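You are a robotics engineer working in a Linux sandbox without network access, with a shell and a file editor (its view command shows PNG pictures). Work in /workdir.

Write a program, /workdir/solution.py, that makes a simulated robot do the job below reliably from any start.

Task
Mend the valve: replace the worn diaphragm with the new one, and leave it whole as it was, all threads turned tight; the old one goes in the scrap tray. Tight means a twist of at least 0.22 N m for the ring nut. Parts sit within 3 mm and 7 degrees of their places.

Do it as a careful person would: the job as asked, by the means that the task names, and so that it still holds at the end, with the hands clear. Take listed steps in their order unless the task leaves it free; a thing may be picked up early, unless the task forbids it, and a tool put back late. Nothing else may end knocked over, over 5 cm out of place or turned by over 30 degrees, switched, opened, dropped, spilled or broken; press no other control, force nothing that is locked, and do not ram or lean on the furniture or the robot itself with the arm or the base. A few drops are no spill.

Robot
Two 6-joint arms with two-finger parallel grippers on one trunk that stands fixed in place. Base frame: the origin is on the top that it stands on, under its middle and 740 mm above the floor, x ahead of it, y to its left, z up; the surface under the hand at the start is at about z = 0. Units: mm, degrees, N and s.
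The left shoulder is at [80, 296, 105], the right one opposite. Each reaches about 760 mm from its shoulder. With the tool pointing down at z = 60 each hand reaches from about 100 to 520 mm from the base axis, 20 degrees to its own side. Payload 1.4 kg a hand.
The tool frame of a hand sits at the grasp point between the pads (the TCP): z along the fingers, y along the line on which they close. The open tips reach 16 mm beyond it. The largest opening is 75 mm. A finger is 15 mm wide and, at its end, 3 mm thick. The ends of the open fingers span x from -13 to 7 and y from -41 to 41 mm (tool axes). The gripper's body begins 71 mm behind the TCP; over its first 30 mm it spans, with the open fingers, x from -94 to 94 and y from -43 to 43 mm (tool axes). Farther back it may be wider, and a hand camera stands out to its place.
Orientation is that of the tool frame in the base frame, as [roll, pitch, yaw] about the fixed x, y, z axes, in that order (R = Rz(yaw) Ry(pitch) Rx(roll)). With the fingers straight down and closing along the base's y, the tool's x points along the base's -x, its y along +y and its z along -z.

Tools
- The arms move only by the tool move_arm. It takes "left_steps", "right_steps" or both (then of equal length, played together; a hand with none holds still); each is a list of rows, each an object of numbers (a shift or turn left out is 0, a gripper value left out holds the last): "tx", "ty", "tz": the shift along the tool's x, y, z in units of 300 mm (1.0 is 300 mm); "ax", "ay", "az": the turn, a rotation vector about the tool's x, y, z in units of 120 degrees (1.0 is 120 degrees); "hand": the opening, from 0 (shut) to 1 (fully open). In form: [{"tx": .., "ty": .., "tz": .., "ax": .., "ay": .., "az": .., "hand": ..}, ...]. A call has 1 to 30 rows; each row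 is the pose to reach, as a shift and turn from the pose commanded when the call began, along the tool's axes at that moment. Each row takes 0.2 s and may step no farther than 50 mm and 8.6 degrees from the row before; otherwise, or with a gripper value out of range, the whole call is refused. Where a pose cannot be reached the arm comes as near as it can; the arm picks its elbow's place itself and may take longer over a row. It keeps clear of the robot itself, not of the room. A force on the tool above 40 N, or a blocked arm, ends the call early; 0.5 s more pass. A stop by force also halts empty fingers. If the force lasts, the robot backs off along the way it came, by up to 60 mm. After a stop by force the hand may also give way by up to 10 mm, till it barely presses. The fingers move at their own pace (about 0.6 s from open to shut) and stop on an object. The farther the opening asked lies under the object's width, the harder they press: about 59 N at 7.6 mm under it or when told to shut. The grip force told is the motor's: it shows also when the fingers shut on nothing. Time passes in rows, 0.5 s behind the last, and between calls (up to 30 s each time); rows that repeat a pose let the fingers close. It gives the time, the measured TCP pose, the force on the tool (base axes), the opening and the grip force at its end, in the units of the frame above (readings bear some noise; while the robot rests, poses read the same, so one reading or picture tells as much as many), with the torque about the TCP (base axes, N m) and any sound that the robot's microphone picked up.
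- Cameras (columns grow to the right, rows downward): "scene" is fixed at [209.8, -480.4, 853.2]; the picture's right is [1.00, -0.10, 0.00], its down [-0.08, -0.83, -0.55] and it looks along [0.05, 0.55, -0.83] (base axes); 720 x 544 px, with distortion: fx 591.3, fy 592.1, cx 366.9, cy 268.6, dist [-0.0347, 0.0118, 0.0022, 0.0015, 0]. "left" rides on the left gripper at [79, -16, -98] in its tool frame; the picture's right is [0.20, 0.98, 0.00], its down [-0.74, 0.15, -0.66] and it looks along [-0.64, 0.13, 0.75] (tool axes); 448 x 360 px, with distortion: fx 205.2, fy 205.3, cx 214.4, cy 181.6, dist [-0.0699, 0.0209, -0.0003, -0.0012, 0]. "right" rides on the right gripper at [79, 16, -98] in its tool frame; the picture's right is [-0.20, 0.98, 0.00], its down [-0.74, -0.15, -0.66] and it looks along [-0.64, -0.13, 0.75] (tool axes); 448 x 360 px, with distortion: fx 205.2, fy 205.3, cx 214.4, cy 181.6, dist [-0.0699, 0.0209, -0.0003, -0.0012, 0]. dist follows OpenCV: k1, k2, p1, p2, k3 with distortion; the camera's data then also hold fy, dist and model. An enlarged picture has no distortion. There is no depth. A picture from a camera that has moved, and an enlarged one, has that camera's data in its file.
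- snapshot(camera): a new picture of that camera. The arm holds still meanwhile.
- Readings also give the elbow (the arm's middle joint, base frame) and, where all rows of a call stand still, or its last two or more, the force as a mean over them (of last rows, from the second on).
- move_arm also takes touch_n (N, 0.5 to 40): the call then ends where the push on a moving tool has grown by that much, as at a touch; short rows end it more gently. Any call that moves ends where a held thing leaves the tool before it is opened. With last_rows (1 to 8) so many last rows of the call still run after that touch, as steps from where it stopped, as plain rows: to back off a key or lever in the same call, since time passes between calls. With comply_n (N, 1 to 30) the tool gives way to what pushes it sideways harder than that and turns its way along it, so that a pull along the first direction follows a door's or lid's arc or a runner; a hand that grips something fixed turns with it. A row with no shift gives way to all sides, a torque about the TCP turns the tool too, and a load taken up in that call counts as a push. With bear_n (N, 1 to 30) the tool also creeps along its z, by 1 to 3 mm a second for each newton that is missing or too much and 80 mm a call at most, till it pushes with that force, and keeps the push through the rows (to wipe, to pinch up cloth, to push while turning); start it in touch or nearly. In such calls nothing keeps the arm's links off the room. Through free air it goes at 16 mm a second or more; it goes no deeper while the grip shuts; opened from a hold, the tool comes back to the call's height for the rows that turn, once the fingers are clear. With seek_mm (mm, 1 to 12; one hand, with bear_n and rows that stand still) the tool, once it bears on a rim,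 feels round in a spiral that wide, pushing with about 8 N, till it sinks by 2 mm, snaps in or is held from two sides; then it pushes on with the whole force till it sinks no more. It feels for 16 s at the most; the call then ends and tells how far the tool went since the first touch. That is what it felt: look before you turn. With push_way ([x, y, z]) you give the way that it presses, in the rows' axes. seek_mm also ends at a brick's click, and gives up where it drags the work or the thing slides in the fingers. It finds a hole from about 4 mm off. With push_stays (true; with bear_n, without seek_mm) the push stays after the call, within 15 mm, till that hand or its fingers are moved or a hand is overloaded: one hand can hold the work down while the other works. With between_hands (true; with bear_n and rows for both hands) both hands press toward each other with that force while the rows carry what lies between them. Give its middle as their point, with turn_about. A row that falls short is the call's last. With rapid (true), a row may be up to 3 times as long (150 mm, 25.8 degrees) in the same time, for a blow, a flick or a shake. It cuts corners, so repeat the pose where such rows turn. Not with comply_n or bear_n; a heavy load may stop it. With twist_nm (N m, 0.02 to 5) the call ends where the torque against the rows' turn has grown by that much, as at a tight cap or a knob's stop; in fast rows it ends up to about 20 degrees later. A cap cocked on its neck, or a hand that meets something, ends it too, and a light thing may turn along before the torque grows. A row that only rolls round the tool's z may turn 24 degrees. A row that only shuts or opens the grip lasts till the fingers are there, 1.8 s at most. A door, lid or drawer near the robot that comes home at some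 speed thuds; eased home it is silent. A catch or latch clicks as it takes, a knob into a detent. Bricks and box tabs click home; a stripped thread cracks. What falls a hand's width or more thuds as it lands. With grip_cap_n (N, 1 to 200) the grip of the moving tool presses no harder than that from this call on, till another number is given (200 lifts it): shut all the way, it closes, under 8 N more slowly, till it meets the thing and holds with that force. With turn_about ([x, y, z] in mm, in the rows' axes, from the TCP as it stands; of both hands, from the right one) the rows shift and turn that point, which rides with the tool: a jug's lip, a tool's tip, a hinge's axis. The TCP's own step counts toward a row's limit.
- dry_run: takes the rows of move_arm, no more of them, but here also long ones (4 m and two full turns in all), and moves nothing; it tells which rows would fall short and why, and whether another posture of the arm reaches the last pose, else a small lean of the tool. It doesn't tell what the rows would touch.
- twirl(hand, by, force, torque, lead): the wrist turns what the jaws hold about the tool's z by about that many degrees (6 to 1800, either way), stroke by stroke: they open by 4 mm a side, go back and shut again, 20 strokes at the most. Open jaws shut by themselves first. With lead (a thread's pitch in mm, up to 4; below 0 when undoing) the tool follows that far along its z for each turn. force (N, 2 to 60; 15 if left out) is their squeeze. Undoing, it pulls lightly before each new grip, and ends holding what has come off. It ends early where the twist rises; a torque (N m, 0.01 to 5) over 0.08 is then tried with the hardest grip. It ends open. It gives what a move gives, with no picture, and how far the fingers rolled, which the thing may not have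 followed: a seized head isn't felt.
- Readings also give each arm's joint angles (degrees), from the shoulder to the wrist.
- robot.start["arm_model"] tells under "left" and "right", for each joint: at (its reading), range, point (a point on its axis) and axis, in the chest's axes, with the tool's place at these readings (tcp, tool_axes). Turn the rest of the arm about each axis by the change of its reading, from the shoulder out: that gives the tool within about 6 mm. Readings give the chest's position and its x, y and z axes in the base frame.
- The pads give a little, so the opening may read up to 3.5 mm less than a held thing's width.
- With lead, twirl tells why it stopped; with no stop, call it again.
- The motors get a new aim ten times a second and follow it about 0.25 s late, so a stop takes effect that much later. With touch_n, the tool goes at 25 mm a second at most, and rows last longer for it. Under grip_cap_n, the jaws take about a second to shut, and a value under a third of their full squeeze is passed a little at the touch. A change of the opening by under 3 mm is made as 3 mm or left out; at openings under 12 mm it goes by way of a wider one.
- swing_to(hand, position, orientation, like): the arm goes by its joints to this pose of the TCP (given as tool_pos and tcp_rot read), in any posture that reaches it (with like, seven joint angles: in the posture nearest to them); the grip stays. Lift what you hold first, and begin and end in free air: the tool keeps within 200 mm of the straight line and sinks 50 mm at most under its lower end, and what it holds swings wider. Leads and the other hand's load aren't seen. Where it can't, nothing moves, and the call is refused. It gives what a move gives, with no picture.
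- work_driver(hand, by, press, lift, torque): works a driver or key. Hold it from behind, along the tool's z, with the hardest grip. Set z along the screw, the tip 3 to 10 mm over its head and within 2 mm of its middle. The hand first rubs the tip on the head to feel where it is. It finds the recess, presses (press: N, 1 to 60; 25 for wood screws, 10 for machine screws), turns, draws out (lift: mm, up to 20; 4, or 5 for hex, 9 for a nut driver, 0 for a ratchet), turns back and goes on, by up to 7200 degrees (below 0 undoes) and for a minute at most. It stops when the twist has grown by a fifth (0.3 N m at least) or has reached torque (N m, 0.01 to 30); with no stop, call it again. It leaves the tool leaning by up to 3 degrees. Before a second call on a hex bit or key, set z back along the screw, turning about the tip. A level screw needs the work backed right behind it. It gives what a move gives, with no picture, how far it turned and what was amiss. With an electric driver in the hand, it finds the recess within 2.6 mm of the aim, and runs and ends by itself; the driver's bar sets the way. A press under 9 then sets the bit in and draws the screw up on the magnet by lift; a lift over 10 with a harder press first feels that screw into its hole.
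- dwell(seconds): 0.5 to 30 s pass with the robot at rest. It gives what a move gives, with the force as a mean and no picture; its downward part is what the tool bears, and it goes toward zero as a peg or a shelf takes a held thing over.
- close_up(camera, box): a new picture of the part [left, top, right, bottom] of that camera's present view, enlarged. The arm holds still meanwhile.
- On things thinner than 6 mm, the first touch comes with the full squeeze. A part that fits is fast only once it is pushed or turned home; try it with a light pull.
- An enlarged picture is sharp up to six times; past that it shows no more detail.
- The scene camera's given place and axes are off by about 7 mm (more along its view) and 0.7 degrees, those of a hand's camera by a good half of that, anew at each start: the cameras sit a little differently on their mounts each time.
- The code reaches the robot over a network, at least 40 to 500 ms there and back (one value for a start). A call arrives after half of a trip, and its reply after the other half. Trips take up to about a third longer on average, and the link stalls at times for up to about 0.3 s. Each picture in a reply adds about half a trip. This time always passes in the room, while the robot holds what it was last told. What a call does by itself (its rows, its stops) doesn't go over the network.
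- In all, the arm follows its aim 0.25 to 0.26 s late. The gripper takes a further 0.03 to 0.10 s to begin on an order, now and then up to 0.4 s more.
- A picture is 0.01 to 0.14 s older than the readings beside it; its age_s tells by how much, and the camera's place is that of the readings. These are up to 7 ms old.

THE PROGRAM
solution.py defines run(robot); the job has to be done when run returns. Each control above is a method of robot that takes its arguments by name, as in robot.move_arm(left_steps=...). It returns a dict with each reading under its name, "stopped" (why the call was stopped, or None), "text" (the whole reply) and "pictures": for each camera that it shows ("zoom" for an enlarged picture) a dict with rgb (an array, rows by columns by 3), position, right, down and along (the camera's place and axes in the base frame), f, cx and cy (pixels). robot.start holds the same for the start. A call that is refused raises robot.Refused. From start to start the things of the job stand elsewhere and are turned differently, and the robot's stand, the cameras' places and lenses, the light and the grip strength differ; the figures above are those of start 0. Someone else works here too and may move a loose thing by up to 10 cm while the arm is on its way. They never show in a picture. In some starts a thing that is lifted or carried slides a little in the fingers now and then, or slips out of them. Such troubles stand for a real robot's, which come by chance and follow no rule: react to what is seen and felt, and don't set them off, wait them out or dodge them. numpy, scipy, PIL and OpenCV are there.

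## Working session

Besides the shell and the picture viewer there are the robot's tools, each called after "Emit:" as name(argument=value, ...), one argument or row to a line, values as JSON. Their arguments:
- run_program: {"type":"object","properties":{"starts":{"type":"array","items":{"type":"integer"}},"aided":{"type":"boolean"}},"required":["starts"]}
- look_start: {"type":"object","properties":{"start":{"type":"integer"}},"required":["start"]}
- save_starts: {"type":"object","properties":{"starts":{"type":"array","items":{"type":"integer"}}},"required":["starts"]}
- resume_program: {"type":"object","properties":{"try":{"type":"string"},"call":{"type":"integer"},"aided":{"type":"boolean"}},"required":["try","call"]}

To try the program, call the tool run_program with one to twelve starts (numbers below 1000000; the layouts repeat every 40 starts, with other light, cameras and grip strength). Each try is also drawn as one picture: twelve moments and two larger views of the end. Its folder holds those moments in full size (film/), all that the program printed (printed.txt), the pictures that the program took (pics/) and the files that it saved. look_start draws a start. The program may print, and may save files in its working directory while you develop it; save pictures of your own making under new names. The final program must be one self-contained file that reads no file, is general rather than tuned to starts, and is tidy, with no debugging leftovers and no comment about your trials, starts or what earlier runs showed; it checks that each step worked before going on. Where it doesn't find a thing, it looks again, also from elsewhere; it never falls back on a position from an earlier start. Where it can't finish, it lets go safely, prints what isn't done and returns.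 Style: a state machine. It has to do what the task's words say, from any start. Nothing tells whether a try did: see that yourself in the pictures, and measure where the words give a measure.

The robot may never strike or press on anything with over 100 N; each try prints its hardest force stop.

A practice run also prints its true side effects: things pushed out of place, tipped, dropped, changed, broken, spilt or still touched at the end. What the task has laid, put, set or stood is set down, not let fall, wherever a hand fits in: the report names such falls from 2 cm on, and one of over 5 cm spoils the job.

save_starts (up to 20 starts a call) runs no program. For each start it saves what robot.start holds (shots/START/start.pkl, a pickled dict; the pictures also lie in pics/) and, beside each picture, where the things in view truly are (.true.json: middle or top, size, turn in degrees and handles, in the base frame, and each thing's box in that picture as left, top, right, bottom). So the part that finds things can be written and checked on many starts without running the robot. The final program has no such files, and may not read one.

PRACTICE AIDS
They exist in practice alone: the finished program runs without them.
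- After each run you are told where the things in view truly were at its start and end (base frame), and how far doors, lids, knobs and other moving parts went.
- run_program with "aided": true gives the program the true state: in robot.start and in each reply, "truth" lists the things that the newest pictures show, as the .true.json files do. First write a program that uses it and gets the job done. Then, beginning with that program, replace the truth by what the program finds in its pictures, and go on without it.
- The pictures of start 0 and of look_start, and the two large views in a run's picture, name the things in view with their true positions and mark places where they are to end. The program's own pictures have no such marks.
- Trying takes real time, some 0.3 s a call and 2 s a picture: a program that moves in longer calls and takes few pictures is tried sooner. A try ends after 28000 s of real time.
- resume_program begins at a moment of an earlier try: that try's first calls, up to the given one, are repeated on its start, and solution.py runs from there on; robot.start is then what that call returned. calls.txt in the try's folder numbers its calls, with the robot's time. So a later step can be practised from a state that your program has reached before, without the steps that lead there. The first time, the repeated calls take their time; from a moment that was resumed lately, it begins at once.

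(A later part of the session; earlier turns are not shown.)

```bash
cd /workdir; cat src/e_job.py
```

```text
# ------------------------------------------------------------------------ handling the parts

class Handling(Bench):
    """Taking parts up and putting them down."""

    def review(self, arm, thing, span):
        """Look again at a thing near the hand. Returns whether it is where it was; if not, it is sought."""
        if thing.seated:
            self.sight(arm, span / 4)
            return True
        spread = (span, span, min(span / 2, 6), 1.5, 1.5, thing.twirl)
        found = self.measure(arm.camera, thing.shape, thing.frame, spread, self.around(thing), span)
        if found is not None:
            thing.frame = found
        elif not self.spot(arm.camera, thing):
            self.search(thing)
        return found is not None

    def feel(self, part):
        if not part.fills(part.holder):
            raise Trouble(f"the {part.name} has left the fingers")

    def check_hold(self, part):
        """Make sure that the part is in the fingers, and see how it sits there; it may have slid or swung."""
        arm = part.holder
        self.feel(part)
        shape, others, held = part.hanging or part.shape, self.around(part), arm.tool @ part.hold
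        picture = arm.camera.close_up(apply(held, corners_of(shape)), 16)
        best, score = held, agreement(picture, placed(shape, held), others)
        slides = [(slide, (1, 0.5, 6, 1, 6, 0.01), 5) for slide in (2, 11, 20, 29)]
        for slide, spread, span in [(0, (1, 0.5, 1, 1, 2, 0.01), 0), *slides, (0, (7, 0.5, 7, 2, 12, 0.01), 12)]:
            frame, _ = locate(picture, shape, raised(held, -slide), spread, others, span)
            rival = agreement(picture, placed(shape, frame), others)
            # Depth shows poorly, so a fit far from the known hold has to be clearly better.
            if rival > score + (0.12 if span else 0):
                best, score = frame, rival
            if score > 0.72:
                break
        dev_note("hold", np.array([score]), gap(np.eye(4), inverse(held) @ best), slide, span)  #DEV
        if score < FOUND:
            raise Trouble(f"the {part.name} is not seen in the fingers")
        part.hold = inverse(arm.tool) @ best

    def grasps(self, part):
        """Each arm, hold and frame in which the part can be taken; the handiest first."""
        for arm, lean in product(self.arms, (LEAN, 3, 27, -12, -25)):
            hold = part.planned_hold(lean)
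            frame = self.fitting(arm, part, hold) if part.seated else self.stance(arm, part, hold, part.frame[:3, 3])
            if frame is not None:
                yield arm, hold, frame

    def pick(self, part, arm, hold, frame):
        """Take the part up. If it is not where it was thought, only find it anew; if it slides, put it back."""
        def stand():
            """The part's frame, stood upright about the place where the pads will lie."""
            pads = np.array([0, 0, part.grip - 10])
            return pose(apply(part.frame, pads) - pads, (0, 0, bearing(frame[:3, 0])))

        self.travel(arm, raised(stand(), part.hover) @ inverse(hold), part.opening)
        if not (self.review(arm, part, span=16) and (part.seated or self.has_room(arm, part, hold, stand()))):
            return
        arm.go(raised(stand(), 12) @ inverse(hold), pace=5, touch_n=15)
        if not self.review(arm, part, span=4):
            return
        arm.check(arm.shift(gap(arm.tool @ hold, stand()) * (1, 1, 1, 0, 0, 0), pace=5, touch_n=15))
        arm.settle(stand(), (1.3, 2.6), hold, tries=2)
        arm.grip(25)
        seated, part.seated = part.seated, False
        part.holder, part.hold = arm, inverse(arm.tool) @ stand()
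        part.hold[1, 3] = 0
        self.feel(part)
        if seated:
            self.draw_out(part)
            return
        arm.check(arm.shift((0, 0, 32, 0, 0, 0), pace=8))
        self.check_hold(part)
        if part.slid:
            self.set_down(part, stand())

    def draw_out(self, part):
        """Lift the gripped part out of the valve. If it is held back or slides, it is left on its seat."""
        arm = part.holder
        held_back = arm.glide(self.in_valve(part.entry + 12), part.hold, touch_n=20) and part.fills(arm)
        if not held_back:
            self.check_hold(part)
        if held_back or part.slid:
            arm.glide(self.in_valve(part.seat), part.hold, touch_n=12)
            arm.bear(3)
            self.let_go(part)
            self.seat(part)
        if held_back:
            raise Stuck(f"the {part.name} is held back")

    def fetch(self, part, target):
        """Get the part into a hand for which target(arm, hold) gives a frame, and return that frame.

        Where one grasp does not serve at both ends, the part is set down on the way.
        """
        for _ in range(8):
            if part.holder:
                frame = target(part.holder, part.hold)
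                if frame is not None:
                    return frame
                self.park(part, [arm for arm in self.arms if target(arm, part.planned_hold(LEAN)) is not None][:1])
                continue
            grasps = list(self.grasps(part))
            if not grasps:
                raise Trouble(f"the {part.name} cannot be reached")
            self.pick(part, *next((grasp for grasp in grasps if target(*grasp[:2]) is not None), grasps[0]))
        raise Trouble(f"the {part.name} could not be fetched")

    def let_go(self, part):
        arm = part.holder
        part.frame, part.holder = arm.tool @ part.hold, None
        arm.open(part.width + part.slack)
        arm.check(arm.shift((0, 0, part.hover + 8, 0, 0, 0), pace=8))

    def set_down(self, part, frame):
        """Lower the part from just above the frame until it is felt to stand, and let go."""
        arm = part.holder
        self.check_hold(part)
        arm.go(raised(frame, 10) @ inverse(part.hold), pace=10)
        arm.bear(3)
        self.feel(part)
        dev_note("stands", gap(frame, arm.tool @ part.hold))  #DEV
        if gap(frame, arm.tool @ part.hold)[2] > 10:
            raise Trouble(f"the {part.name} does not come to stand")
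        self.let_go(part)

    def park(self, part, takers):
        arm, frame = part.holder, self.free_spot(part, takers)
        self.travel(arm, raised(frame, 30) @ inverse(part.hold))
        self.set_down(part, frame)
        self.review(arm, part, span=8)

    def take_out(self, part):
        """Stand a part of the valve on the mat."""
        self.fetch(part, lambda arm, hold: hold)
        self.park(part, [self.fitter])

    def scrap(self, part):
        """Stand the part in the tray."""
        tray = self.tray

        def floor():
            return tray.frame[:3, 3] + (0, 0, TRAY_FLOOR)

        for _ in range(6):
            if not part.holder and (abs(apply(inverse(tray.frame), part.frame[:3, 3])) < (50, 40, 25)).all():
                return
            frame = self.fetch(part, lambda arm, hold: self.stance(arm, part, hold, floor(), tray))
            arm = part.holder
            self.travel(arm, raised(frame, tray.top + 18) @ inverse(part.hold))
            if self.review(arm, tray, span=20):
                frame[:3, 3] = floor()
                arm.go(raised(frame, tray.top + 10) @ inverse(part.hold), pace=10)
                self.set_down(part, frame)
                if not self.review(arm, tray, span=12):
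                    self.search(part)
        raise Trouble(f"the {part.name} does not get into the tray")

    def line_up(self, part, entry):
        """Bring the held part to this frame over the valve, by looks at both."""
        arm = part.holder
        for _ in range(5):
            self.sight(arm)
            self.check_hold(part)
            miss = gap(arm.tool @ part.hold, entry)
            if length(miss[:2]) < 1 and abs(miss[2]) < 3.5 and length(miss[3:5]) < 2.5:
                return
            arm.settle(entry, (0.8, 3), part.hold, tries=6, detour=(0, 7, 7))

    def fit(self, part):
        """Put the part on its seat in the valve.

        If it catches on the rim, draw it back and aim anew; if that does not help, set it down for a new grasp.
        """
        seat = self.fetch(part, lambda arm, hold: self.fitting(arm, part, hold))
        arm, entry = self.fitter, self.in_valve(part.entry + 5)
        self.travel(arm, raised(entry, 7) @ inverse(part.hold))
        allowance = np.eye(4)
        for _ in range(3):
            self.line_up(part, allowance @ entry)
            if not arm.glide(allowance @ seat, part.hold, touch_n=12):
                arm.bear(4)
            self.sight(arm)
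            self.feel(part)
            miss = gap(arm.tool @ part.hold, seat)
            dev_note("seated miss", miss)  #DEV
            if abs(miss[2]) < 2.5 and length(miss[:2]) < 5:
                break
            allowance = pose((*np.clip(0.7 * miss[:2], -1.5, 1.5), 0))
            arm.glide(raised(entry, 7), part.hold)
        else:
            self.park(part, [arm])
            raise Trouble(f"the {part.name} does not go home")
        self.let_go(part)
        self.seat(part)
        self.sight(arm)
        found = self.measure(arm.camera, part.shape, part.frame, (2, 2, 3, 3, 3, 0.01), self.around(part), 4)
        dev_note("released", None if found is None else gap(part.frame, found))  #DEV
        if found is not None and (found[2, 3] > part.seat + 4 or tilt(found) > 7):
            part.frame = found
            raise Trouble(f"the {part.name} sits askew")

    def check_spring(self):
        arm = self.fitter
        self.travel(arm, self.in_valve(165) @ tool_pose((0, 0, 0), 0, LEAN))
        self.sight(arm, 2)
        coils = apply(self.piston.frame, list(product(range(-6, 7, 2), range(-6, 7, 2), range(38, 49))))
        picture = arm.camera.close_up(coils, 15)
        dev_note("spring", picture.shows_mat(coils).mean())  #DEV
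        if picture.shows_mat(coils).mean() > 0.85:
            raise Trouble("the spring is not on the piston")

    # ---- after trouble

    def free_hand(self, arm):
        """Open and raise the hand, unless it has a sound hold of a part. What it held counts as lost."""
        part = self.load(arm)
        if part:
            with suppress(Trouble):
                self.check_hold(part)
                return
            if arm.pinching:
                arm.glide(upright(arm.tool @ part.hold), part.hold, touch_n=12)
            part.frame, part.holder = None, None
        arm.open(arm.opening + 14)
        arm.shift((0, 0, max(170 - arm.tool[2, 3], 0), 0, 0, 0), pace=12)
        if part and length(gap(arm.tool, self.body.frame)[:2]) < 30:
            self.look_in_valve(part)

    def look_in_valve(self, part):
        """Seek the part on its seat and on the rim above it. Returns whether it is there."""
        arm = self.fitter
        self.travel(arm, arm.lookout(arm.heading(self.body.frame[:3, 3])))
        self.sight(arm, 3)
        for height in np.linspace(part.seat, part.entry, 3):
            found = self.measure(arm.camera, part.shape, self.in_valve(height), (4, 4, 6, 10, 10, 0.01),
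                                 self.around(part), span=12)
            if found is not None and length(gap(found, self.body.frame)[:2]) < 15:
                part.frame, part.seated = found, True
                dev_note("in valve", part.name, gap(self.in_valve(part.seat), found))  #DEV
                return True
        return False

    def take_stock(self):
        """Seek each part that is lost, or in whose place the scene camera shows nothing but mat."""
        picture = self.scene.snapshot()
        around = np.array([(x, y, 10) for x, y in product(range(-30, 31, 4), repeat=2)])
        for part in self.parts:
            if part.holder or part.seated:
                continue
            if part.frame is None or picture.shows_mat(part.frame[:3, 3] + around).mean() > 0.96:
                part.frame = None
                if not (self.seek(part, doubt=2) or self.look_in_valve(part)):
                    raise Trouble(f"the {part.name} is not found")

    def empty_hands(self):
        """Set down what is held: on a free spot, or else right where it is."""
        for part in self.parts:
            with suppress(Trouble):
                if part.holder:
                    self.park(part, [])
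            with suppress(Trouble):
                if part.holder:
                    part.holder.glide(upright(part.holder.tool @ part.hold), part.hold, touch_n=12)
                    self.let_go(part)


# ---------------------------------------------------------------------------------- the nut

class Nut:
    """Turning the ring nut, with the fingers reaching down on both sides of the cylinder."""

    STROKE = 110  # The wrist rolls this far to each side.
    PITCH = 1.5
    OPENING = 72

    def __init__(self, bench):
        self.bench, self.arm = bench, bench.fitter
        self.level = NUT_TIGHT + 24.5  # Of the TCP: the tips reach the nut, and the jaws' slides clear the cylinder.

    def over(self, height, roll=0, lean=0):
        return self.bench.in_valve(height) @ tool_pose((0, 0, 0), -roll, lean)

    @contextmanager
    def straddled(self):
        bench, arm = self.bench, self.arm
        above = self.over(bench.cylinder.seat + bench.cylinder.top + 40, lean=LEAN)
        bench.travel(arm, above, FULL_OPENING)
        bench.sight(arm, 3)
        try:
            arm.go(self.over(115), pace=5, touch_n=15)
            bench.sight(arm)
            arm.settle(self.over(115), (1.5, 4), tries=2)
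            arm.check(arm.glide(self.over(self.level + 2), touch_n=15))
            bench.sight(arm)
            yield
        finally:
            self.release(arm.wrist)
            arm.go(self.over(115, arm.wrist), pace=8)
            self.release(0)
            arm.go(above, pace=12)

    def release(self, roll):
        """Let go of the nut and roll the wrist to this angle."""
        arm = self.arm
        if arm.opening < self.OPENING - 5:
            arm.open(self.OPENING)
        if abs(roll - arm.wrist) > 3:
            if arm.tool[2, 3] < self.level - 2:
                arm.shift((0, 0, self.level - arm.tool[2, 3], 0, 0, 0))
            arm.roll(roll - arm.wrist)

    def grip(self, roll, force):
        """Take a new grip with the wrist rolled so far: higher if the jaws are blocked, lower if they pass over."""
        arm = self.arm
        for _ in range(3):
            self.release(roll)
            arm.settle(self.over(self.level, roll), (1.3, 2.2))
            arm.grip(force)
            if 50 < arm.opening < 57:
                return
            self.level += 3 if arm.opening > 50 else -3
            dev_note("level", self.level)  #DEV
        raise Trouble("the fingers missed the nut")

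    def where(self):
        """The nut's pose, seen with the fingers open beside it."""
        bench = self.bench
        self.release(0)
        bench.sight(self.arm)
        others = bench.around(bench.cylinder) + placed(CYLINDER, bench.cylinder.frame)
        guess = bench.in_valve((NUT_TIGHT + NUT_FREE) / 2)
        found = bench.measure(self.arm.camera, NUT, guess, (1, 1, 4, 2, 2, 0.01), others, span=6)
        if found is None:
            raise Trouble("the nut is not seen")
        dev_note("nut", found[:3, 3], tilt(found))  #DEV
        return found

    def is_free(self, height):
        """Whether the gripped nut, thought to be at this height, is near the thread's end and follows a light pull."""
        if height < NUT_FREE - 0.8:
            return False
        arm, before = self.arm, self.arm.tool[2, 3]
        arm.shift((0, 0, 14, 0, 0, 0), pace=5)
        free = arm.tool[2, 3] - before > 3.5
        dev_note("rise", arm.tool[2, 3] - before)  #DEV
        if free:
            arm.shift((0, 0, 8, 0, 0, 0), pace=5)
        arm.shift((0, 0, -22 if free else -14, 0, 0, 0), pace=5)
        return free

    def undo(self):
        arm, rise = self.arm, self.PITCH * self.STROKE / 360
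        with self.straddled():
            height = self.where()[2, 3]
            self.grip(self.STROKE, 40)
            for _ in range(24):
                if self.is_free(height):
                    return
                if arm.wrist < -self.STROKE / 2:
                    self.grip(self.STROKE, 25)
                arm.check(arm.roll(-self.STROKE))
                arm.shift((0, 0, rise, 0, 0, 0))
                height += rise
        raise Trouble("the nut does not come off")

    def run_down(self):
        """Screw the nut on until it resists. Returns the twist that reads while it runs freely."""
        arm, running = self.arm, [0.1]
        for stroke in range(12):
            self.grip(-self.STROKE, 25)
            if stroke == 0:
                arm.shift((0, 0, -4, 0, 0, 0))
            if arm.roll(2 * self.STROKE, pace=12, twist_nm=0.2):
                return np.median(running)
            running.append(arm.twist)
        raise Trouble("the nut does not take the thread")

    def pull_up(self, twist):
        """Creep on until the twist reads so much. Returns whether it came to that."""
        self.grip(-20, 32)
        for _ in range(14):
            self.arm.roll(2)
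            if self.arm.twist > twist:
                return True
        return False

    def tighten(self):
        """Returns whether the nut is tight and right down; if it is not, it has jammed."""
        with self.straddled():
            for _ in range(4):
                running = self.run_down()
                if self.pull_up(running + TWIST_MARGIN + TIGHT_TWIST):
                    found = self.where()
                    return found[2, 3] < NUT_TIGHT + 2 and tilt(found) < 4
        raise Trouble("the nut does not get tight")


# ---------------------------------------------------------------------------------- the job

class State(Enum):
    """The steps of the job in their order, each named by what it leaves done."""
    SURVEY = "things found"
    UNDO_NUT = "ring nut undone"
    LIFT_CYLINDER = "air cylinder taken off"
    LIFT_PISTON = "piston and spring taken out"
    SCRAP_DIAPHRAGM = "worn diaphragm in the scrap tray"
    FIT_DIAPHRAGM = "new diaphragm fitted"
    FIT_PISTON = "piston fitted"
    CHECK_SPRING = "spring in place"
    FIT_CYLINDER = "air cylinder fitted"
    TIGHTEN_NUT = "ring nut tight"
    WITHDRAW = "hands clear"
    DONE = None

    def onward(self):
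        """This state and those that follow it."""
        states = list(State)
        return states[states.index(self):]


class Job:
    """The state machine. A step that meets trouble is tried again from what is then seen."""

    TRIES = 5

    def __init__(self, robot):
        self.bench, self.troubles = Handling(robot), (Trouble, robot.Refused)
        self.state, self.failures = State.SURVEY, Counter()

    def run(self):
        while self.state is not State.DONE:
            dev_state(self)  #DEV
            try:
                self.step()
                print("Done:", self.state.value)
                self.state = self.state.onward()[1]
            except self.troubles as trouble:
                print("Trouble:", trouble)
                dev_trouble(self)  #DEV
                self.state = self.recover(trouble)

    def step(self):
        bench = self.bench
        if self.state not in (State.SURVEY, State.WITHDRAW):
            bench.take_stock()
        {
            State.SURVEY: self.survey,
            State.UNDO_NUT: lambda: Nut(bench).undo(),
            State.LIFT_CYLINDER: lambda: bench.take_out(bench.cylinder),
            State.LIFT_PISTON: lambda: bench.take_out(bench.piston),
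            State.SCRAP_DIAPHRAGM: lambda: bench.scrap(bench.worn),
            State.FIT_DIAPHRAGM: lambda: bench.fit(bench.new),
            State.FIT_PISTON: lambda: bench.fit(bench.piston),
            State.CHECK_SPRING: bench.check_spring,
            State.FIT_CYLINDER: lambda: bench.fit(bench.cylinder),
            State.TIGHTEN_NUT: self.tighten,
            State.WITHDRAW: lambda: bench.go_home(*bench.arms),
        }[self.state]()

    def survey(self):
        bench = self.bench
        bench.go_home(*bench.arms)
        for arm in bench.arms:
            if not arm.calibrate():
                bench.travel(arm, arm.lookout(0))
                if not arm.calibrate():
                    raise Trouble(f"the {arm.side} camera does not show its fingers")
        bench.find_valve()
        bench.survey()

    def tighten(self):
        nut = Nut(self.bench)
        if not nut.tighten():
            nut.undo()
            raise Jammed("the nut jammed before it was down")

    def recover(self, trouble):
        """Free the hands, and return the state to go on with."""
        self.failures[self.state] += 1
        self.free_hands()
        if self.failures[self.state] >= self.TRIES:
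            self.give_up()
            return State.DONE
        if isinstance(trouble, Stuck) and self.state is State.LIFT_CYLINDER:
            return State.UNDO_NUT
        return State.FIT_CYLINDER if isinstance(trouble, Jammed) else self.state

    def free_hands(self):
        for arm in self.bench.arms:
            with suppress(*self.troubles):
                self.bench.free_hand(arm)

    def give_up(self):
        bench = self.bench
        for action in (bench.empty_hands, self.free_hands, lambda: bench.go_home(*bench.arms)):
            with suppress(*self.troubles):
                action()
        print("Not done:", "; ".join(state.value for state in self.state.onward()[:-1]))


def run(robot):
    robot = DevRobot(robot)  #DEV
    if DEV.get("resume"): return dev_resume(robot).run()  #DEV
    Job(robot).run()
```

```bash
cd /workdir; cp final_v1.py solution.py; cat src/c_arm.py; cat src/z_dev.py; cat mk.py
```

```text
# ----------------------------------------------------------------------------------- arms

FULL_OPENING = 75
LEAN = 15  # Leaning outward by this much, the hand reaches higher and its camera sees more.


class Arm:
    """One arm with its camera. Poses given to it are true ones; error maps its readings to those."""

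    def __init__(self, robot, side):
        self.robot, self.side, self.reading = robot, side, robot.start
        model = robot.start["arm_model"][side]
        chest = np.array(robot.start["chest position"])
        turning = [i for i, axis in enumerate(model["axis"]) if length(axis) > 0.5]
        self.axes = np.array(model["axis"], float)[turning]
        self.axes /= np.linalg.norm(self.axes, axis=1, keepdims=True)
        self.pivots = np.array(model["point"])[turning] + chest
        self.limits = (np.array(model["range"]) - np.array(model["at"])[:, None])[turning]
        self.rest = pose(np.array(model["tcp"]) + chest,
                         Rotation.from_matrix(np.array(model["tool_axes"]).T).as_rotvec(degrees=True))
        self.base = self.pivots[0, :2]
        self.foot = lathe([(72, 0), (72, 165)], "dark", self.base, 16)
        self.outward = np.sign(self.base[1])
        self.home = self.lookout(55 * self.outward)
        self.aim = self.read()
        self.error = np.zeros(6)
        self.gripped = None  # The opening at which the fingers took hold.
        self.eye = Camera(robot, side)
        self.mount = inverse(self.read()) @ self.eye.place

    # ---- what the readings tell

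    def read(self):
        turn = Rotation.from_euler("xyz", self.reading[self.side + "_tcp_rot"], degrees=True)
        return pose(self.reading[self.side + "_tool_pos"], turn.as_rotvec(degrees=True))

    @property
    def opening(self):
        return self.reading[self.side + "_gripper_width"]

    @property
    def pinching(self):
        """Whether the fingers press on something."""
        return self.reading[self.side + "_finger_force"] > 3 and self.opening > 6

    @property
    def holding(self):
        """Whether they still press on what they gripped."""
        return self.gripped is not None and self.pinching and abs(self.opening - self.gripped) < 2.5

    @property
    def twist(self):
        return self.reading[self.side + "_torque"][2]

    def heading(self, place):
        return bearing(np.asarray(place)[:2] - self.base)

    @property
    def wrist(self):
        """How far the hand is rolled out of the arm's plane, clockwise from above."""
        tool = self.tool
        return (self.heading(tool[:3, 3]) - bearing(tool[:3, 1]) + 270) % 360 - 180

    def lookout(self, heading):
        """A pose drawn back and high, from which the camera overlooks the mat."""
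        return pose((*self.base, 0), (0, 0, heading)) @ tool_pose((190, 0, 190), 0, LEAN)

    def plane(self, frame):
        """Turns a step from the axes of the arm's plane, in which the error is kept, to the base's."""
        return np.kron(np.eye(2), pose(turn=(0, 0, self.heading(frame[:3, 3])))[:3, :3])

    @property
    def tool(self):
        read = self.read()
        return nudge(read, self.plane(read) @ self.error)

    @tool.setter
    def tool(self, true):
        read = self.read()
        self.error = self.plane(read).T @ gap(read, true)

    def as_read(self, frame):
        return nudge(frame, -self.plane(frame) @ self.error)

    @property
    def camera(self):
        self.eye.place = self.tool @ self.mount
        return self.eye

    def fingers(self):
        return placed(finger_shape(self.opening), self.tool)

    def calibrate(self):
        """Find how the camera truly sits, by the finger tips that it sees. Returns whether it saw them."""
        shape = finger_shape(self.opening)
        picture = self.camera.close_up(apply(self.tool, corners_of(shape)), 9)
        guesses = [pose(depth * picture.place[:3, 2]) @ self.tool for depth in (0, -6, 6, -12, 12)]
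        frames = [locate(picture, shape, guess, (5, 5, 5, 0.3, 0.3, 0.3), span=8)[0] for guess in guesses]
        scores = [agreement(picture, placed(shape, frame), ()) for frame in frames]
        dev_note("calibrate", np.array(scores), gap(np.eye(4), inverse(self.tool) @ frames[np.argmax(scores)]))  #DEV
        if max(scores) > 0.8:
            self.mount = inverse(frames[np.argmax(scores)]) @ self.tool @ self.mount
        return max(scores) > 0.8

    # ---- kinematics

    def room(self, frame):
        """Degrees left to the nearest joint limit at this pose; negative if it is out of reach."""
        goal, weights = self.as_read(frame), np.array([1, 1, 1, 3.5, 3.5, 3.5])
        angles = np.zeros(len(self.axes))
        angles[0] = (self.heading(goal[:3, 3]) - self.heading(self.rest[:3, 3])) * self.axes[0, 2]
        for _ in range(25):
            link, axes, pivots = np.eye(4), [], []
            for axis, pivot, angle in zip(self.axes, self.pivots, angles):
                axes.append(link[:3, :3] @ axis)
                pivots.append(apply(link, pivot))
                link = link @ nudge(np.eye(4), np.r_[0, 0, 0, axis * angle], pivot)
            tool = link @ self.rest
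            miss = gap(tool, goal) * weights
            if length(miss) < 0.5:
                return float(np.minimum(angles - self.limits[:, 0], self.limits[:, 1] - angles).min())
            slopes = np.c_[np.radians(np.cross(axes, tool[:3, 3] - pivots)), axes].T * weights[:, None]
            change = np.linalg.solve(slopes.T @ slopes + 0.01 * np.eye(len(angles)), slopes.T @ miss)
            angles += change * min(1, 30 / abs(change).max())
        return -90.0

    def can_go(self, *frames):
        """Whether the robot finds a way through these poses that keeps the arm clear of itself."""
        rows = [self.row(self.as_read(frame)) for frame in frames]
        return "fall short" not in self.robot.dry_run(**{self.side + "_steps": rows})["text"]

    # ---- motion

    def row(self, aim, opening=None):
        step = gap(np.eye(4), inverse(self.aim) @ aim) / (300, 300, 300, 120, 120, 120)
        row = dict(zip(("tx", "ty", "tz", "ax", "ay", "az"), map(float, step)))
        return row if opening is None else {**row, "hand": min(opening / FULL_OPENING, 1.0)}

    def send(self, rows, aim, **options):
        """Play rows that end at the aim. The arm may fall short, so the aim is kept near the reading."""
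        self.reading = self.robot.move_arm(**{self.side + "_steps": rows}, **options)
        lag = gap(self.read(), aim)
        dev_move(self, rows, options, lag)  #DEV
        lag *= np.repeat([3 / max(3, length(lag[:3])), 1 / max(1, length(lag[3:]))], 3)
        self.aim = nudge(self.read(), lag)
        if self.gripped is not None and not self.holding:
            self.gripped = None
            return "its hold is lost"
        return self.reading["stopped"]

    def steer(self, aims, pace=40, opening=None, **options):
        """Move through the aims at so many mm a row. Returns why the arm was stopped, if it was."""
        path, last = [], self.aim
        for aim in aims:
            step = gap(last, aim)
            count = max(1, int(np.ceil(max(length(step[:3]) / pace, length(step[3:]) / 7))))
            path += [nudge(last, step * (k + 1) / count) for k in range(count)]
            last = aim
        for first in range(0, len(path), 24):
            part = path[first:first + 24]
            stopped = self.send([self.row(aim, opening) for aim in part], part[-1], **options)
            if stopped or length(gap(self.read(), part[-1])[:3]) > 32:
                return stopped or "fell short"
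        return None

    def go(self, *frames, **options):
        """Move through poses in free air."""
        self.check(self.steer([self.as_read(frame) for frame in frames], **options))

    def check(self, stopped):
        if stopped:
            raise Trouble(f"the {self.side} arm was stopped: {stopped}")

    def shift(self, step, **options):
        """Move the aim by a step, so that the joints' lag stays as it is."""
        return self.steer([nudge(self.aim, np.asarray(step, float))], **options)

    def settle(self, goal, tolerances, point=np.eye(4), tries=3, detour=(0, 0, 0)):
        """Bring a frame that rides with the tool to the goal, within tolerances sideways and in height.

        The joints stick, but they lag alike when they come from the same side. So a fine
        correction comes in from a detour (outward, across, up), taken only along the axes that are off.
        """
        for attempt in range(tries):
            frame = self.tool @ point
            plane, miss = self.plane(frame), gap(frame, goal)
            outward, across, up = abs(plane.T @ miss)[:3] > np.repeat(tolerances, (2, 1))
            askew = length(miss[3:5]) > 2
            if not (outward or across or up or askew):
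                return
            axes = np.array([outward or up or askew, across or askew, outward or up or askew])
            step = plane.T @ miss * np.r_[axes, askew, askew, 0] * (1 if attempt < 2 else 0.7)
            aim = nudge(self.aim, plane @ step, frame[:3, 3])
            aside = pose(plane[:3, :3] @ (axes * detour)) @ aim
            self.check(self.steer([aside, aside, aim] if np.any(detour) else [aim], pace=10))

    def glide(self, goal, point=np.eye(4), **options):
        """Take a frame that rides with the tool straight up or down, making up for its drift on the way."""
        strides = int(abs(gap(self.tool @ point, goal)[2]) / 22) + 1
        for left in range(strides, 0, -1):
            step = gap(self.tool @ point, goal) * (0.7, 0.7, 1 / left, 0, 0, 0)
            height = self.aim[2, 3] + step[2]
            stopped = self.shift(step, pace=4, **options)
            if stopped or abs(self.read()[2, 3] - height) > 13:
                return stopped or "held back"
        return None

    def bear(self, force):
        """Creep down, for a few centimetres at most, until the tool presses with this force."""
        down = [-float(axis) for axis in self.tool[2, :3]]
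        self.check(self.send([self.row(self.aim)] * 10, self.aim, bear_n=force, push_way=down))

    def roll(self, angle, pace=22, **options):
        """Turn about the tool's z, clockwise from above, at so many degrees a row."""
        count = int(abs(angle) / pace) + 1
        rows = [{"az": angle * (k + 1) / count / 120} for k in range(count)]
        return self.send(rows, self.aim @ pose(turn=(0, 0, angle)), **options)

    def grip(self, force):
        self.send([self.row(self.aim, 0)], self.aim, grip_cap_n=force)
        self.gripped = self.opening

    def open(self, opening):
        self.gripped = None
        self.send([self.row(self.aim, opening)], self.aim)


# ------------------------------------------------------------------------------ development
import json, pickle, base64, time, sys
np.set_printoptions(suppress=True, precision=2, linewidth=220)
DEV = dict(fit=0, call=0, truth={}, draw=True, tag="")
import builtins


def print(*a):
    with open("log.txt", "a") as f:
        builtins.print(*a, file=f)
    if a and a[0] in ("Trouble:", "Not done:"):
        builtins.print("#%d" % DEV["call"], " ".join(map(str, a))[:110])


def dev_keep(picture, shape, guess, spread, others, span):
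    if DEV["draw"]:
        pack = lambda S: [(s.corners.astype(np.float32), s.colour, s.traced) for s in S]
        pickle.dump(dict(png=cv2.imencode(".png", picture.raw)[1].tobytes(), K=picture.matrix, place=picture.place, grey=picture.grey, shape=pack(shape), guess=guess, spread=spread, others=pack(others), span=span, who=sys._getframe(2).f_code.co_name), open("fit%03d.pkl" % (DEV["fit"] + 1), "wb"))


def dev_fit(picture, line, offsets, clarity, misses, step, H):
    DEV["fit"] += 1
    good = (clarity > 0.25) & (abs(misses) < 1.5)
    who = sys._getframe(2).f_code.co_name
    print("     fit", DEV["fit"], who, DEV["tag"], "n", len(good), "inl %.2f" % good.mean(), "x", step, "sd", np.sqrt(np.diag(np.linalg.inv(H))))
    if DEV["draw"]:
        im = picture.raw[:, :, ::-1].copy()
        for u, g, c in zip(line.pixels, good, clarity):
            cv2.circle(im, tuple(np.round(u).astype(int)), 1, (0, 255, 0) if g else (255, 0, 255) if c > 0.25 else (0, 160, 255), -1)
        cv2.imwrite("fit%03d_%s.jpg" % (DEV["fit"], who), im, [1, 88])


STANDARD = ("time:", "chest") + tuple(s + k for s in ("left", "right") for k in ("_tool_pos", "_tcp_rot", "_ft_force", "_torque", "_gripper_width", "_finger_force", "_joint angles", "_elbow", " joints allow"))


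def dev_move(arm, rows, options, lag):
    r, h = arm.reading, arm.side
    f = sys._getframe(2)
    names = []
    while f and len(names) < 3 and f.f_code.co_name != "run":
        if f.f_code.co_name not in ("steer", "send"):
            names.append(f.f_code.co_name)
        f = f.f_back
    extra = [l for l in r["text"].split("\n") if l and not l.startswith(STANDARD) and "mean force" not in l and l != r["stopped"]]
    print("#%d [%.0f] %s %s n%d %s: at %s lag %s F %s M %s w %s g %s" % (DEV["call"], r["time"], h[0], "<".join(names), len(rows), options or "", arm.tool[:3, 3].round(1), lag.round(1), r[h + "_ft_force"], r[h + "_torque"], r[h + "_gripper_width"], r[h + "_finger_force"]), ("STOP " + r["stopped"]) if r["stopped"] else "", extra or "")


def dev_note(*a):
    print("     note", *a)


def dev_spot(camera, thing, place, frame, score):
    print("     spot", camera.name, thing.name, place.round(), "->", None if frame is None else (frame[:3, 3].round(1), round(tilt(frame), 1), round(bearing(frame[:3, 0]))), "score %.2f" % score)


class DevPickler(pickle.Pickler):
    def persistent_id(self, o):
        if isinstance(o, DevRobot): return "robot"
        if isinstance(o, type) and o.__module__ == __name__: return "class " + o.__name__
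        if isinstance(o, State): return "state " + o.name
        if isinstance(o, np.ndarray) and o.dtype == np.uint8 and o.ndim == 3: return "picture %d %d" % o.shape[:2]


def dev_save(job):
    DevPickler(open("state%04d.pkl" % DEV["call"], "wb")).dump(job)


def dev_state(job):
    DEV["job"] = job
    print("=== STATE", job.state.name, "call", DEV["call"], "real %.0f" % (time.time() - DEV.setdefault("t0", time.time())), "error", [(a.side, a.error.round(1)) for a in job.bench.arms])
    dev_save(job)
    if job.state.name == DEV.get("stop"):
        job.state = State.WITHDRAW
    if job.state.name == "UNDO_NUT" or DEV.get("stop"):
        dev_map(job.bench)
        print("   things", [(t.name, t.frame[:3, 3].round(), round(bearing(t.frame[:3, 0]))) for t in (job.bench.body, job.bench.tray, job.bench.new) if t.frame is not None])


def dev_map(b):
    im = cv2.resize(np.dstack([b.bare * 255] * 3).astype(np.uint8), None, fx=4, fy=4, interpolation=cv2.INTER_NEAREST)
    for s in b.solids():
        cv2.polylines(im, [cv2.convexHull(((s.corners[:, :2] + (5, 655)) * 0.4).astype(np.int32))], True, (0, 0, 255))
    cv2.imwrite("map.jpg", im[::-1])


def dev_trouble(job):
    job.bench.scene.snapshot()


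def dev_resume(robot):
    import io
    class U(pickle.Unpickler):
        def persistent_load(self, k):
            kind, *rest = k.split()
            return robot if kind == "robot" else globals()[rest[0]] if kind == "class" else State[rest[0]] if kind == "state" else np.zeros((int(rest[0]), int(rest[1]), 3), np.uint8)
    job = U(io.BytesIO(base64.b64decode(DEV["resume"]))).load()
    for a in job.bench.arms:
        a.reading = robot.start
    DEV["call"] = DEV["from"]
    return job


class DevRobot:
    def __init__(self, robot):
        self.robot, self.Refused = robot, robot.Refused
        self.start = dict(robot.start)

    def __getattr__(self, name):
        if name.startswith("__"):

        def call(**kw):
            r = (dev_inject(self.robot, kw) if name == "move_arm" and DEV.get("inject") else None) or getattr(self.robot, name)(**kw)
            DEV["call"] += 1
            for t in r.get("truth") or []:
                if "centre" in t:
                    now = (t["centre"], t["tilt"], t["yaw"] if t["name"] == "ring nut" else 0)
                    if DEV["truth"].get(t["name"]) != now:
                        print("        TRUTH", t["name"], now[:2], t["yaw"])
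                    DEV["truth"][t["name"]] = now
            return r
        return call
"""mk.py [final] [stop=STATE] [resume=run/stateNNNN.pkl] [nodraw] [extra=file]"""
import sys,base64,re
from build import build
P=['a_geometry.py','b_vision.py','c_arm.py','d_bench.py','e_job.py']
extra=''
for a in sys.argv[1:]:
    k,_,v=a.partition('=')
    if k=='stop': extra+='\nDEV["stop"]=%r\n'%v
    if k=='nodraw': extra+='\nDEV["draw"]=False\n'
    if k=='extra': extra+=open(v).read()
    if k=='resume': extra+='\nDEV["resume"]=%r\nDEV["from"]=%d\n'%(base64.b64encode(open(v,'rb').read()).decode(),int(re.search(r'state(\d+)',v)[1]))
build(P,dev='final' not in sys.argv,extra=extra)
```

```bash
cd /workdir; cat src/a_geometry.py; ls runs | tail -20; ls runs/033_start289; cat shots/0/pics/*scene*.true.json | head -120
```

```text
"""Mend the dosing valve: swap its worn diaphragm for the new one.

From the body up the valve holds the diaphragm, the piston with its spring, the air cylinder
and the ring nut. The arm nearest to it undoes the nut, stands the parts on the mat, lays the
worn diaphragm in the scrap tray, builds the valve up on the new one and tightens the nut.
All places come from pictures. Lengths are in mm, angles in degrees, poses are 4 x 4 matrices.
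"""
from collections import Counter, namedtuple
from contextlib import contextmanager, suppress
from dataclasses import dataclass
from enum import Enum
from itertools import chain, product

import cv2
import numpy as np
from scipy import ndimage
from scipy.spatial import ConvexHull
from scipy.spatial.transform import Rotation


class Trouble(Exception):
    """A step did not come out as it should."""


class Stuck(Trouble):
    """A part does not follow a light pull."""


class Jammed(Trouble):
    """The nut got tight before it was down."""


# ---------------------------------------------------------------------------------- poses

def pose(place=(0, 0, 0), turn=(0, 0, 0)):
    """The pose with this position and rotation vector."""
    result = np.eye(4)
    result[:3, :3] = Rotation.from_rotvec(turn, degrees=True).as_matrix()
    result[:3, 3] = place
    return result


def inverse(frame):
    return np.linalg.inv(frame)


def apply(frame, points):
    return np.asarray(points) @ frame[:3, :3].T + frame[:3, 3]


def nudge(frame, step, about=None):
    """The frame shifted by step[:3] and turned by step[3:] about a point, by default its origin."""
    about = frame[:3, 3] if about is None else about
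    return pose(about + step[:3], step[3:]) @ pose(-about) @ frame


def gap(start, end):
    """The step that nudges start onto end."""
    turn = Rotation.from_matrix(end[:3, :3] @ start[:3, :3].T).as_rotvec(degrees=True)
    return np.r_[end[:3, 3] - start[:3, 3], turn]


def raised(frame, height):
    return pose((0, 0, height)) @ frame


def length(vector):
    return float(np.linalg.norm(vector))


def bearing(vector):
    return float(np.degrees(np.arctan2(vector[1], vector[0])))


def tilt(frame):
    """The angle between the frame's z and the vertical."""
    return float(np.degrees(np.arccos(np.clip(frame[2, 2], -1, 1))))


def upright(frame):
    """The frame stood upright on the mat."""
    return pose((*frame[:2, 3], 0), (0, 0, bearing(frame[:3, 0])))


def tool_pose(place, heading, lean=0):
    """The tool with its fingers down, leaning by so much toward the heading."""
    return pose(place, (0, 0, heading)) @ pose(turn=(0, 180 - lean, 0))


# --------------------------------------------------------------------------------- shapes

# A convex solid. One that is not traced only hides others: its own outline is not looked for.
Solid = namedtuple("Solid", "corners planes colour traced")


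def solid(corners, colour, traced=True):
    corners = np.array(corners, float)
    planes = np.unique(ConvexHull(corners).equations.round(5), axis=0)
    return Solid(corners, planes, colour, traced)


def lathe(profile, colour, at=(0, 0), sides=40, traced=True):
    """A round solid from its profile of (radius, height)."""
    angles = np.arange(sides) * 2 * np.pi / sides
    corners = [(at[0] + r * np.cos(a), at[1] + r * np.sin(a), z) for r, z in profile for a in angles]
    return solid(corners, colour, traced)


def block(half_x, half_y, bottom, top, colour, bevel=0.6, at=(0, 0), traced=True):
    corners = [(at[0] + i * (half_x - a), at[1] + j * (half_y - b), z + k * c)
               for i, j, (z, k) in product((-1, 1), (-1, 1), ((bottom, 1), (top, -1)))
               for a, b, c in bevel * (1 - np.eye(3))]
    return solid(corners, colour, traced)


def placed(shape, frame):
    """A shape, which is a list of solids, moved to a pose."""
    back = inverse(frame)
    return [s._replace(corners=apply(frame, s.corners), planes=s.planes @ back) for s in shape]


def corners_of(shape):
    return np.vstack([s.corners for s in shape if s.traced])


def finger_shape(opening):
    """The fingers and the gripper's body in the tool frame."""
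    shape = [block(45, 52, -85, -66, "dark", at=(-30, 0), traced=False)]
    cuts = [(-3.65, 5.95, 0.2, 2.55, 16), (-5, 7, 0, 2.95, 15), (-15.1, 7, 0, 4.8, 3.9),
            (-30.4, 7.1, 1, 7.9, -13), (-65, 8, 2, 24, -50), (-70, 8, 2, 24, -66)]
    for side, (first, last, traced) in product((-1, 1), ((0, 3, True), (2, 4, True), (3, 6, False))):
        corners = [(x, side * (opening / 2 + y), z) for x0, x1, y0, y1, z in cuts[first:last]
                   for x in (x0, x1) for y in (y0, y1)]
        shape.append(solid(corners, "dark", traced))
    return shape


def hand_points(opening):
    """Points that fill the fingers, the gripper's body and its camera, in the tool frame."""
    boxes = [((-94, 45), (-45, 45), (-101, -71)), ((-45, 45), (-45, 45), (-150, -120)),
             ((62, 96), (-33, 33), (-115, -81))]
    for side, (back, thickness, depths) in product((-1, 1), (
            (-13, 4, (3, 16)), (-30, 8, (-13, 0)), (-60, 20, (-45, -25)), (-94, 24, (-71, -58)))):
        boxes.append(((back, 7), (side * opening / 2, side * (opening / 2 + thickness)), depths))
    return np.array([point for box in boxes
                     for point in product(*(np.linspace(a, b, 2 + int(abs(b - a) / 18)) for a, b in box))])


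def tube(profile, colour):
    """A hollow round shape from the (radius, height) corners of its wall."""
    return [solid([(r * np.cos(a), r * np.sin(a), z) for r, z in profile
                   for a in np.radians(start + np.linspace(0, 30, 4))], colour) for start in range(0, 360, 30)]


def tray_shape():
    """A floor and four walls, each of which reaches half way round its corners."""
    shape = [block(54, 44, 0, TRAY_FLOOR, "brass", traced=False)]
    for side in range(4):
        angles = np.radians(45 + 90 * side + np.linspace(0, 90, 6))
        ways = np.c_[np.cos(angles), np.sin(angles)]
        shape.append(solid([(*corner, z) for radius, z in ((6.3, 0), (10, 3.7), (10, 32))
                            for corner in np.sign(ways) * (50, 40) + radius * ways], "brass"))
    return shape


def diaphragm_shape(colour):
    return [lathe([(16.8, 0.9), (16.8, 6)], colour), lathe([(7, 6), (7, 24.4), (5.4, 26)], colour)]


BODY = ([block(39.85, 59.95, -0.1, 7.9, "dark", 1.25), block(24.9, 24.9, 30, 52, "steel", 2.1),
         lathe([(20, 52), (20, 62)], "steel", sides=12, traced=False)]
        + tube([(18.3, 52), (22.1, 52), (22.1, 68), (21, 70), (18.3, 70)], "steel")
        + [block(7, 12, 33, 48, "brass", at=(0, y), traced=False) for y in (-37, 37)]
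        + [block(17.5, 7.5, 8, 30, "dark", at=(0, y)) for y in (-22.5, 22.5)]
        + [lathe([(4.7, 8.8), (4.7, 9.6), (2.9, 10.5)], "steel", at, 16) for at in product((-28, 28), (-48, 48))])
PISTON = [lathe([(13.5, 0), (14, 0.5), (14, 20.2), (12.3, 22)], "brass"),
          lathe([(14.02, 14.2), (14.4, 14.9), (14.4, 16.5), (14.02, 17.2)], "black")]
SPRING = [lathe([(10.5, 0), (10.5, 28)], "steel", traced=False)]
CYLINDER = [lathe([(18.4, 9), (18.4, 60), (15.6, 63.3)], "blue"),
            lathe([(5.9, 63.3), (5.9, 74)], "steel", traced=False)]
NUT = [lathe([(26.9, 0), (27.6, 1.3), (27.6, 16.2), (26.35, 18)], "red")]
TRUNK = lathe([(45, 0), (45, 100)], "dark", sides=16)
TRAY_FLOOR = 4
TRAY = tray_shape()
NUT_TIGHT, NUT_FREE = 63, 69  # Height of the nut's foot at the two ends of its thread.
TIGHT_TWIST, TWIST_MARGIN = 0.22, 0.16  # N m
040_start436
040_start437
040_start438
040_start439
040_start520
040_start561
040_start606
040_start647
040_start693
040_start731
040_start775
040_start823
041_start439
042_start439
043_start437
044_start439
045_start439
046_start437
047_start289
048_start289
calls.txt
film
film.png
fit001.pkl
fit001_calibrate.jpg
fit002.pkl
fit002_calibrate.jpg
fit003.pkl
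fit003_calibrate.jpg
fit004.pkl
fit004_calibrate.jpg
fit005.pkl
fit005_calibrate.jpg
fit006.pkl
fit006_calibrate.jpg
fit007.pkl
fit007_calibrate.jpg
fit008.pkl
fit008_calibrate.jpg
fit009.pkl
fit009_calibrate.jpg
fit010.pkl
fit010_calibrate.jpg
fit011.pkl
fit011_spot.jpg
fit012.pkl
fit012_spot.jpg
fit013.pkl
fit013_spot.jpg
fit014.pkl
fit014_spot.jpg
fit015.pkl
fit015_spot.jpg
fit016.pkl
fit016_spot.jpg
fit017.pkl
fit017_spot.jpg
fit018.pkl
fit018_spot.jpg
fit019.pkl
fit019_spot.jpg
fit020.pkl
fit020_spot.jpg
fit021.pkl
fit021_spot.jpg
fit022.pkl
fit022_spot.jpg
fit023.pkl
fit023_spot.jpg
fit024.pkl
fit024_spot.jpg
fit025.pkl
fit025_spot.jpg
fit026.pkl
fit026_spot.jpg
fit027.pkl
fit027_spot.jpg
fit028.pkl
fit028_spot.jpg
fit029.pkl
fit029_spot.jpg
fit030.pkl
fit030_spot.jpg
fit031.pkl
fit031_spot.jpg
fit032.pkl
fit032_spot.jpg
fit033.pkl
fit033_spot.jpg
fit034.pkl
fit034_spot.jpg
fit035.pkl
fit035_spot.jpg
fit036.pkl
fit036_measure.jpg
fit037.pkl
fit037_measure.jpg
fit038.pkl
fit038_measure.jpg
fit039.pkl
fit039_measure.jpg
fit040.pkl
fit040_measure.jpg
fit041.pkl
fit041_measure.jpg
fit042.pkl
fit042_measure.jpg
fit043.pkl
fit043_check_hold.jpg
fit044.pkl
fit044_check_hold.jpg
fit045.pkl
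fit045_measure.jpg
fit046.pkl
fit046_measure.jpg
fit047.pkl
fit047_measure.jpg
fit048.pkl
fit048_check_hold.jpg
fit049.pkl
fit049_check_hold.jpg
fit050.pkl
fit050_measure.jpg
fit051.pkl
fit051_measure.jpg
fit052.pkl
fit052_measure.jpg
fit053.pkl
fit053_check_hold.jpg
fit054.pkl
fit054_measure.jpg
fit055.pkl
fit055_check_hold.jpg
fit056.pkl
fit056_measure.jpg
fit057.pkl
fit057_measure.jpg
fit058.pkl
fit058_measure.jpg
fit059.pkl
fit059_check_hold.jpg
fit060.pkl
fit060_measure.jpg
fit061.pkl
fit061_check_hold.jpg
fit062.pkl
fit062_measure.jpg
fit063.pkl
fit063_check_hold.jpg
fit064.pkl
fit064_measure.jpg
fit065.pkl
fit065_measure.jpg
fit066.pkl
fit066_measure.jpg
fit067.pkl
fit067_measure.jpg
fit068.pkl
fit068_measure.jpg
fit069.pkl
fit069_check_hold.jpg
fit070.pkl
fit070_measure.jpg
fit071.pkl
fit071_check_hold.jpg
fit072.pkl
fit072_measure.jpg
fit073.pkl
fit073_check_hold.jpg
fit074.pkl
fit074_measure.jpg
fit075.pkl
fit075_measure.jpg
fit076.pkl
fit076_measure.jpg
fit077.pkl
fit077_measure.jpg
fit078.pkl
fit078_measure.jpg
fit079.pkl
fit079_measure.jpg
fit080.pkl
fit080_check_hold.jpg
fit081.pkl
fit081_check_hold.jpg
fit082.pkl
fit082_check_hold.jpg
fit083.pkl
fit083_measure.jpg
fit084.pkl
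fit084_check_hold.jpg
fit085.pkl
fit085_measure.jpg
fit086.pkl
fit086_check_hold.jpg
fit087.pkl
fit087_measure.jpg
fit088.pkl
fit088_measure.jpg
fit089.pkl
fit089_measure.jpg
fit090.pkl
fit090_measure.jpg
fit091.pkl
fit091_measure.jpg
fit092.pkl
fit092_measure.jpg
fit093.pkl
fit093_measure.jpg
fit094.pkl
fit094_measure.jpg
log.txt
map.jpg
pics
printed.txt
solution.py
state0000.pkl
state0029.pkl
state0109.pkl
state0128.pkl
state0146.pkl
state0165.pkl
state0190.pkl
state0217.pkl
state0221.pkl
state0250.pkl
state0307.pkl
{"time_s": 0.0, "things": [{"name": "new diaphragm", "centre": [318.0, 217.0, 13.0], "size": [34.0, 34.0, 26.0], "yaw": -49.0, "tilt": 0, "foot_top_z": [0.0, 26.0], "box": [378, 192, 395, 207]}, {"name": "air cylinder", "centre": [310.0, 100.0, 107.0], "size": [44.0, 44.0, 74.0], "yaw": -90.0, "tilt": 0, "foot_top_z": [70.0, 144.0], "box": [379, 199, 405, 237]}, {"name": "ring nut", "centre": [310.0, 100.0, 72.0], "size": [54.0, 54.0, 18.0], "yaw": -90.0, "tilt": 0, "foot_top_z": [63.0, 81.0], "box": [374, 217, 409, 247]}, {"name": "scrap tray", "top": [370.0, -230.0, 4.0], "size": [112.0, 92.0], "yaw": -90.0}, {"name": "scrap tray", "centre": [370.0, -230.0, 16.0], "size": [120.0, 100.0, 32.0], "yaw": -90.0, "tilt": 0, "foot_top_z": [0.0, 32.0], "box": [423, 428, 504, 483]}, {"name": "leaflet", "centre": [528.0, 212.0, 133.0], "size": [420.0, 193.0, 265.0], "yaw": -71.0, "tilt": 0, "foot_top_z": [0.0, 265.0], "box": [403, 5, 652, 303]}]}
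```

```bash
cd /workdir; ls pics view | head -60; ls runs/033_start289/pics | head -20; cat runs/048_start289/printed.txt | cut -c1-1500
```

```text
pics:

view:
m.png
m2.png
o32.png
o48.png
o49.png
o52.png
o54.png
p034.png
p035.png
p036.png
p040a.png
000_left.json
000_left.png
000_right.json
000_right.png
000_scene.json
000_scene.png
004_zoom.json
004_zoom.png
005_zoom.json
005_zoom.png
006_scene.json
006_scene.png
007_zoom.json
007_zoom.png
011_left.json
011_left.png
012_zoom.json
012_zoom.png
018_right.json
018_right.png
strokes [z77]219:0.11 [z76]436:0.11 653:0.02 [z75]872:0.08 [z74]1090:0.11 [z73]1306:0.10 | yaw 134.0 cyl ([210.0, -100.0, 107.0], 0, 0)
creep 8 1312:0.12 1320:0.12 1328:0.13 1336:0.11 1344:0.12 1353:0.13 1360:0.13 1368:0.10 1376:0.11 [z72]1384:0.09 1392:0.13 | yaw 48.0 cyl ([210.0, -100.0, 107.0], 0, 0)
creep 3 1393:0.08 1395:0.12 1398:0.11 1401:0.12 1404:0.13 1407:0.13 1410:0.11 1413:0.12 1416:0.13 1419:0.12 1422:0.14 1425:0.12 1428:0.16 1431:0.10 1434:0.12 1436:0.12 1439:0.16 1442:0.07 1445:0.11 1448:0.10 1452:0.15 1454:0.12 1457:0.09 1460:0.13 1463:0.06 1466:0.12 1469:0.10 1472:0.10 1475:0.11 1478:0.11 1481:0.14 1484:0.09 1487:0.08 1490:0.08 1492:0.22 1494:0.19 1496:0.33 1499:0.39 1501:0.48 1504:0.69 1506:0.72 | yaw -66.0 cyl ([210.0, -100.0, 107.0], 0, 0)
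strokes [z77]220:0.13 [z76]437:0.11 654:0.10 [z75]873:0.14 [z74]1091:0.09 [z73]1308:0.11 | yaw 152.0 cyl ([210.0, -101.0, 107.0], 0, 0)
creep 8 1314:0.13 1323:0.14 1330:0.12 1338:0.12 1346:0.08 1354:0.13 1362:0.11 1370:0.11 [z72]1378:0.15 1386:0.14 1394:0.14 | yaw 66.0 cyl ([210.0, -101.0, 107.0], 0, 0)
creep 3 1396:0.11 1398:0.11 1401:0.08 1404:0.09 1407:0.11 1410:0.12 1413:0.07 1416:0.11 1419:0.11 1422:0.12 1425:0.12 1428:0.04 1431:0.10 1434:0.09 1437:0.08 1440:0.10 1443:0.12 1446:0.13 1449:0.11 1451:0.09 1455:0.10 1458:0.15 1461:0.12 1464:0.09 1466:0.07 1470:0.12 1473:0.13 1476:0.13 1479:0.14 1482:0.11 1485:0.13 1488:0.11 1491:0.12 1493:0.22 1495:0.35 1497:0.38 1500:0.33 1500:0.37 1500:0.30 1501:0.42 1503:0.60 1506:0.65 1507:0.77 | yaw -47.0 cyl ([210.0, -101.0, 107.0], 0, 0)
```

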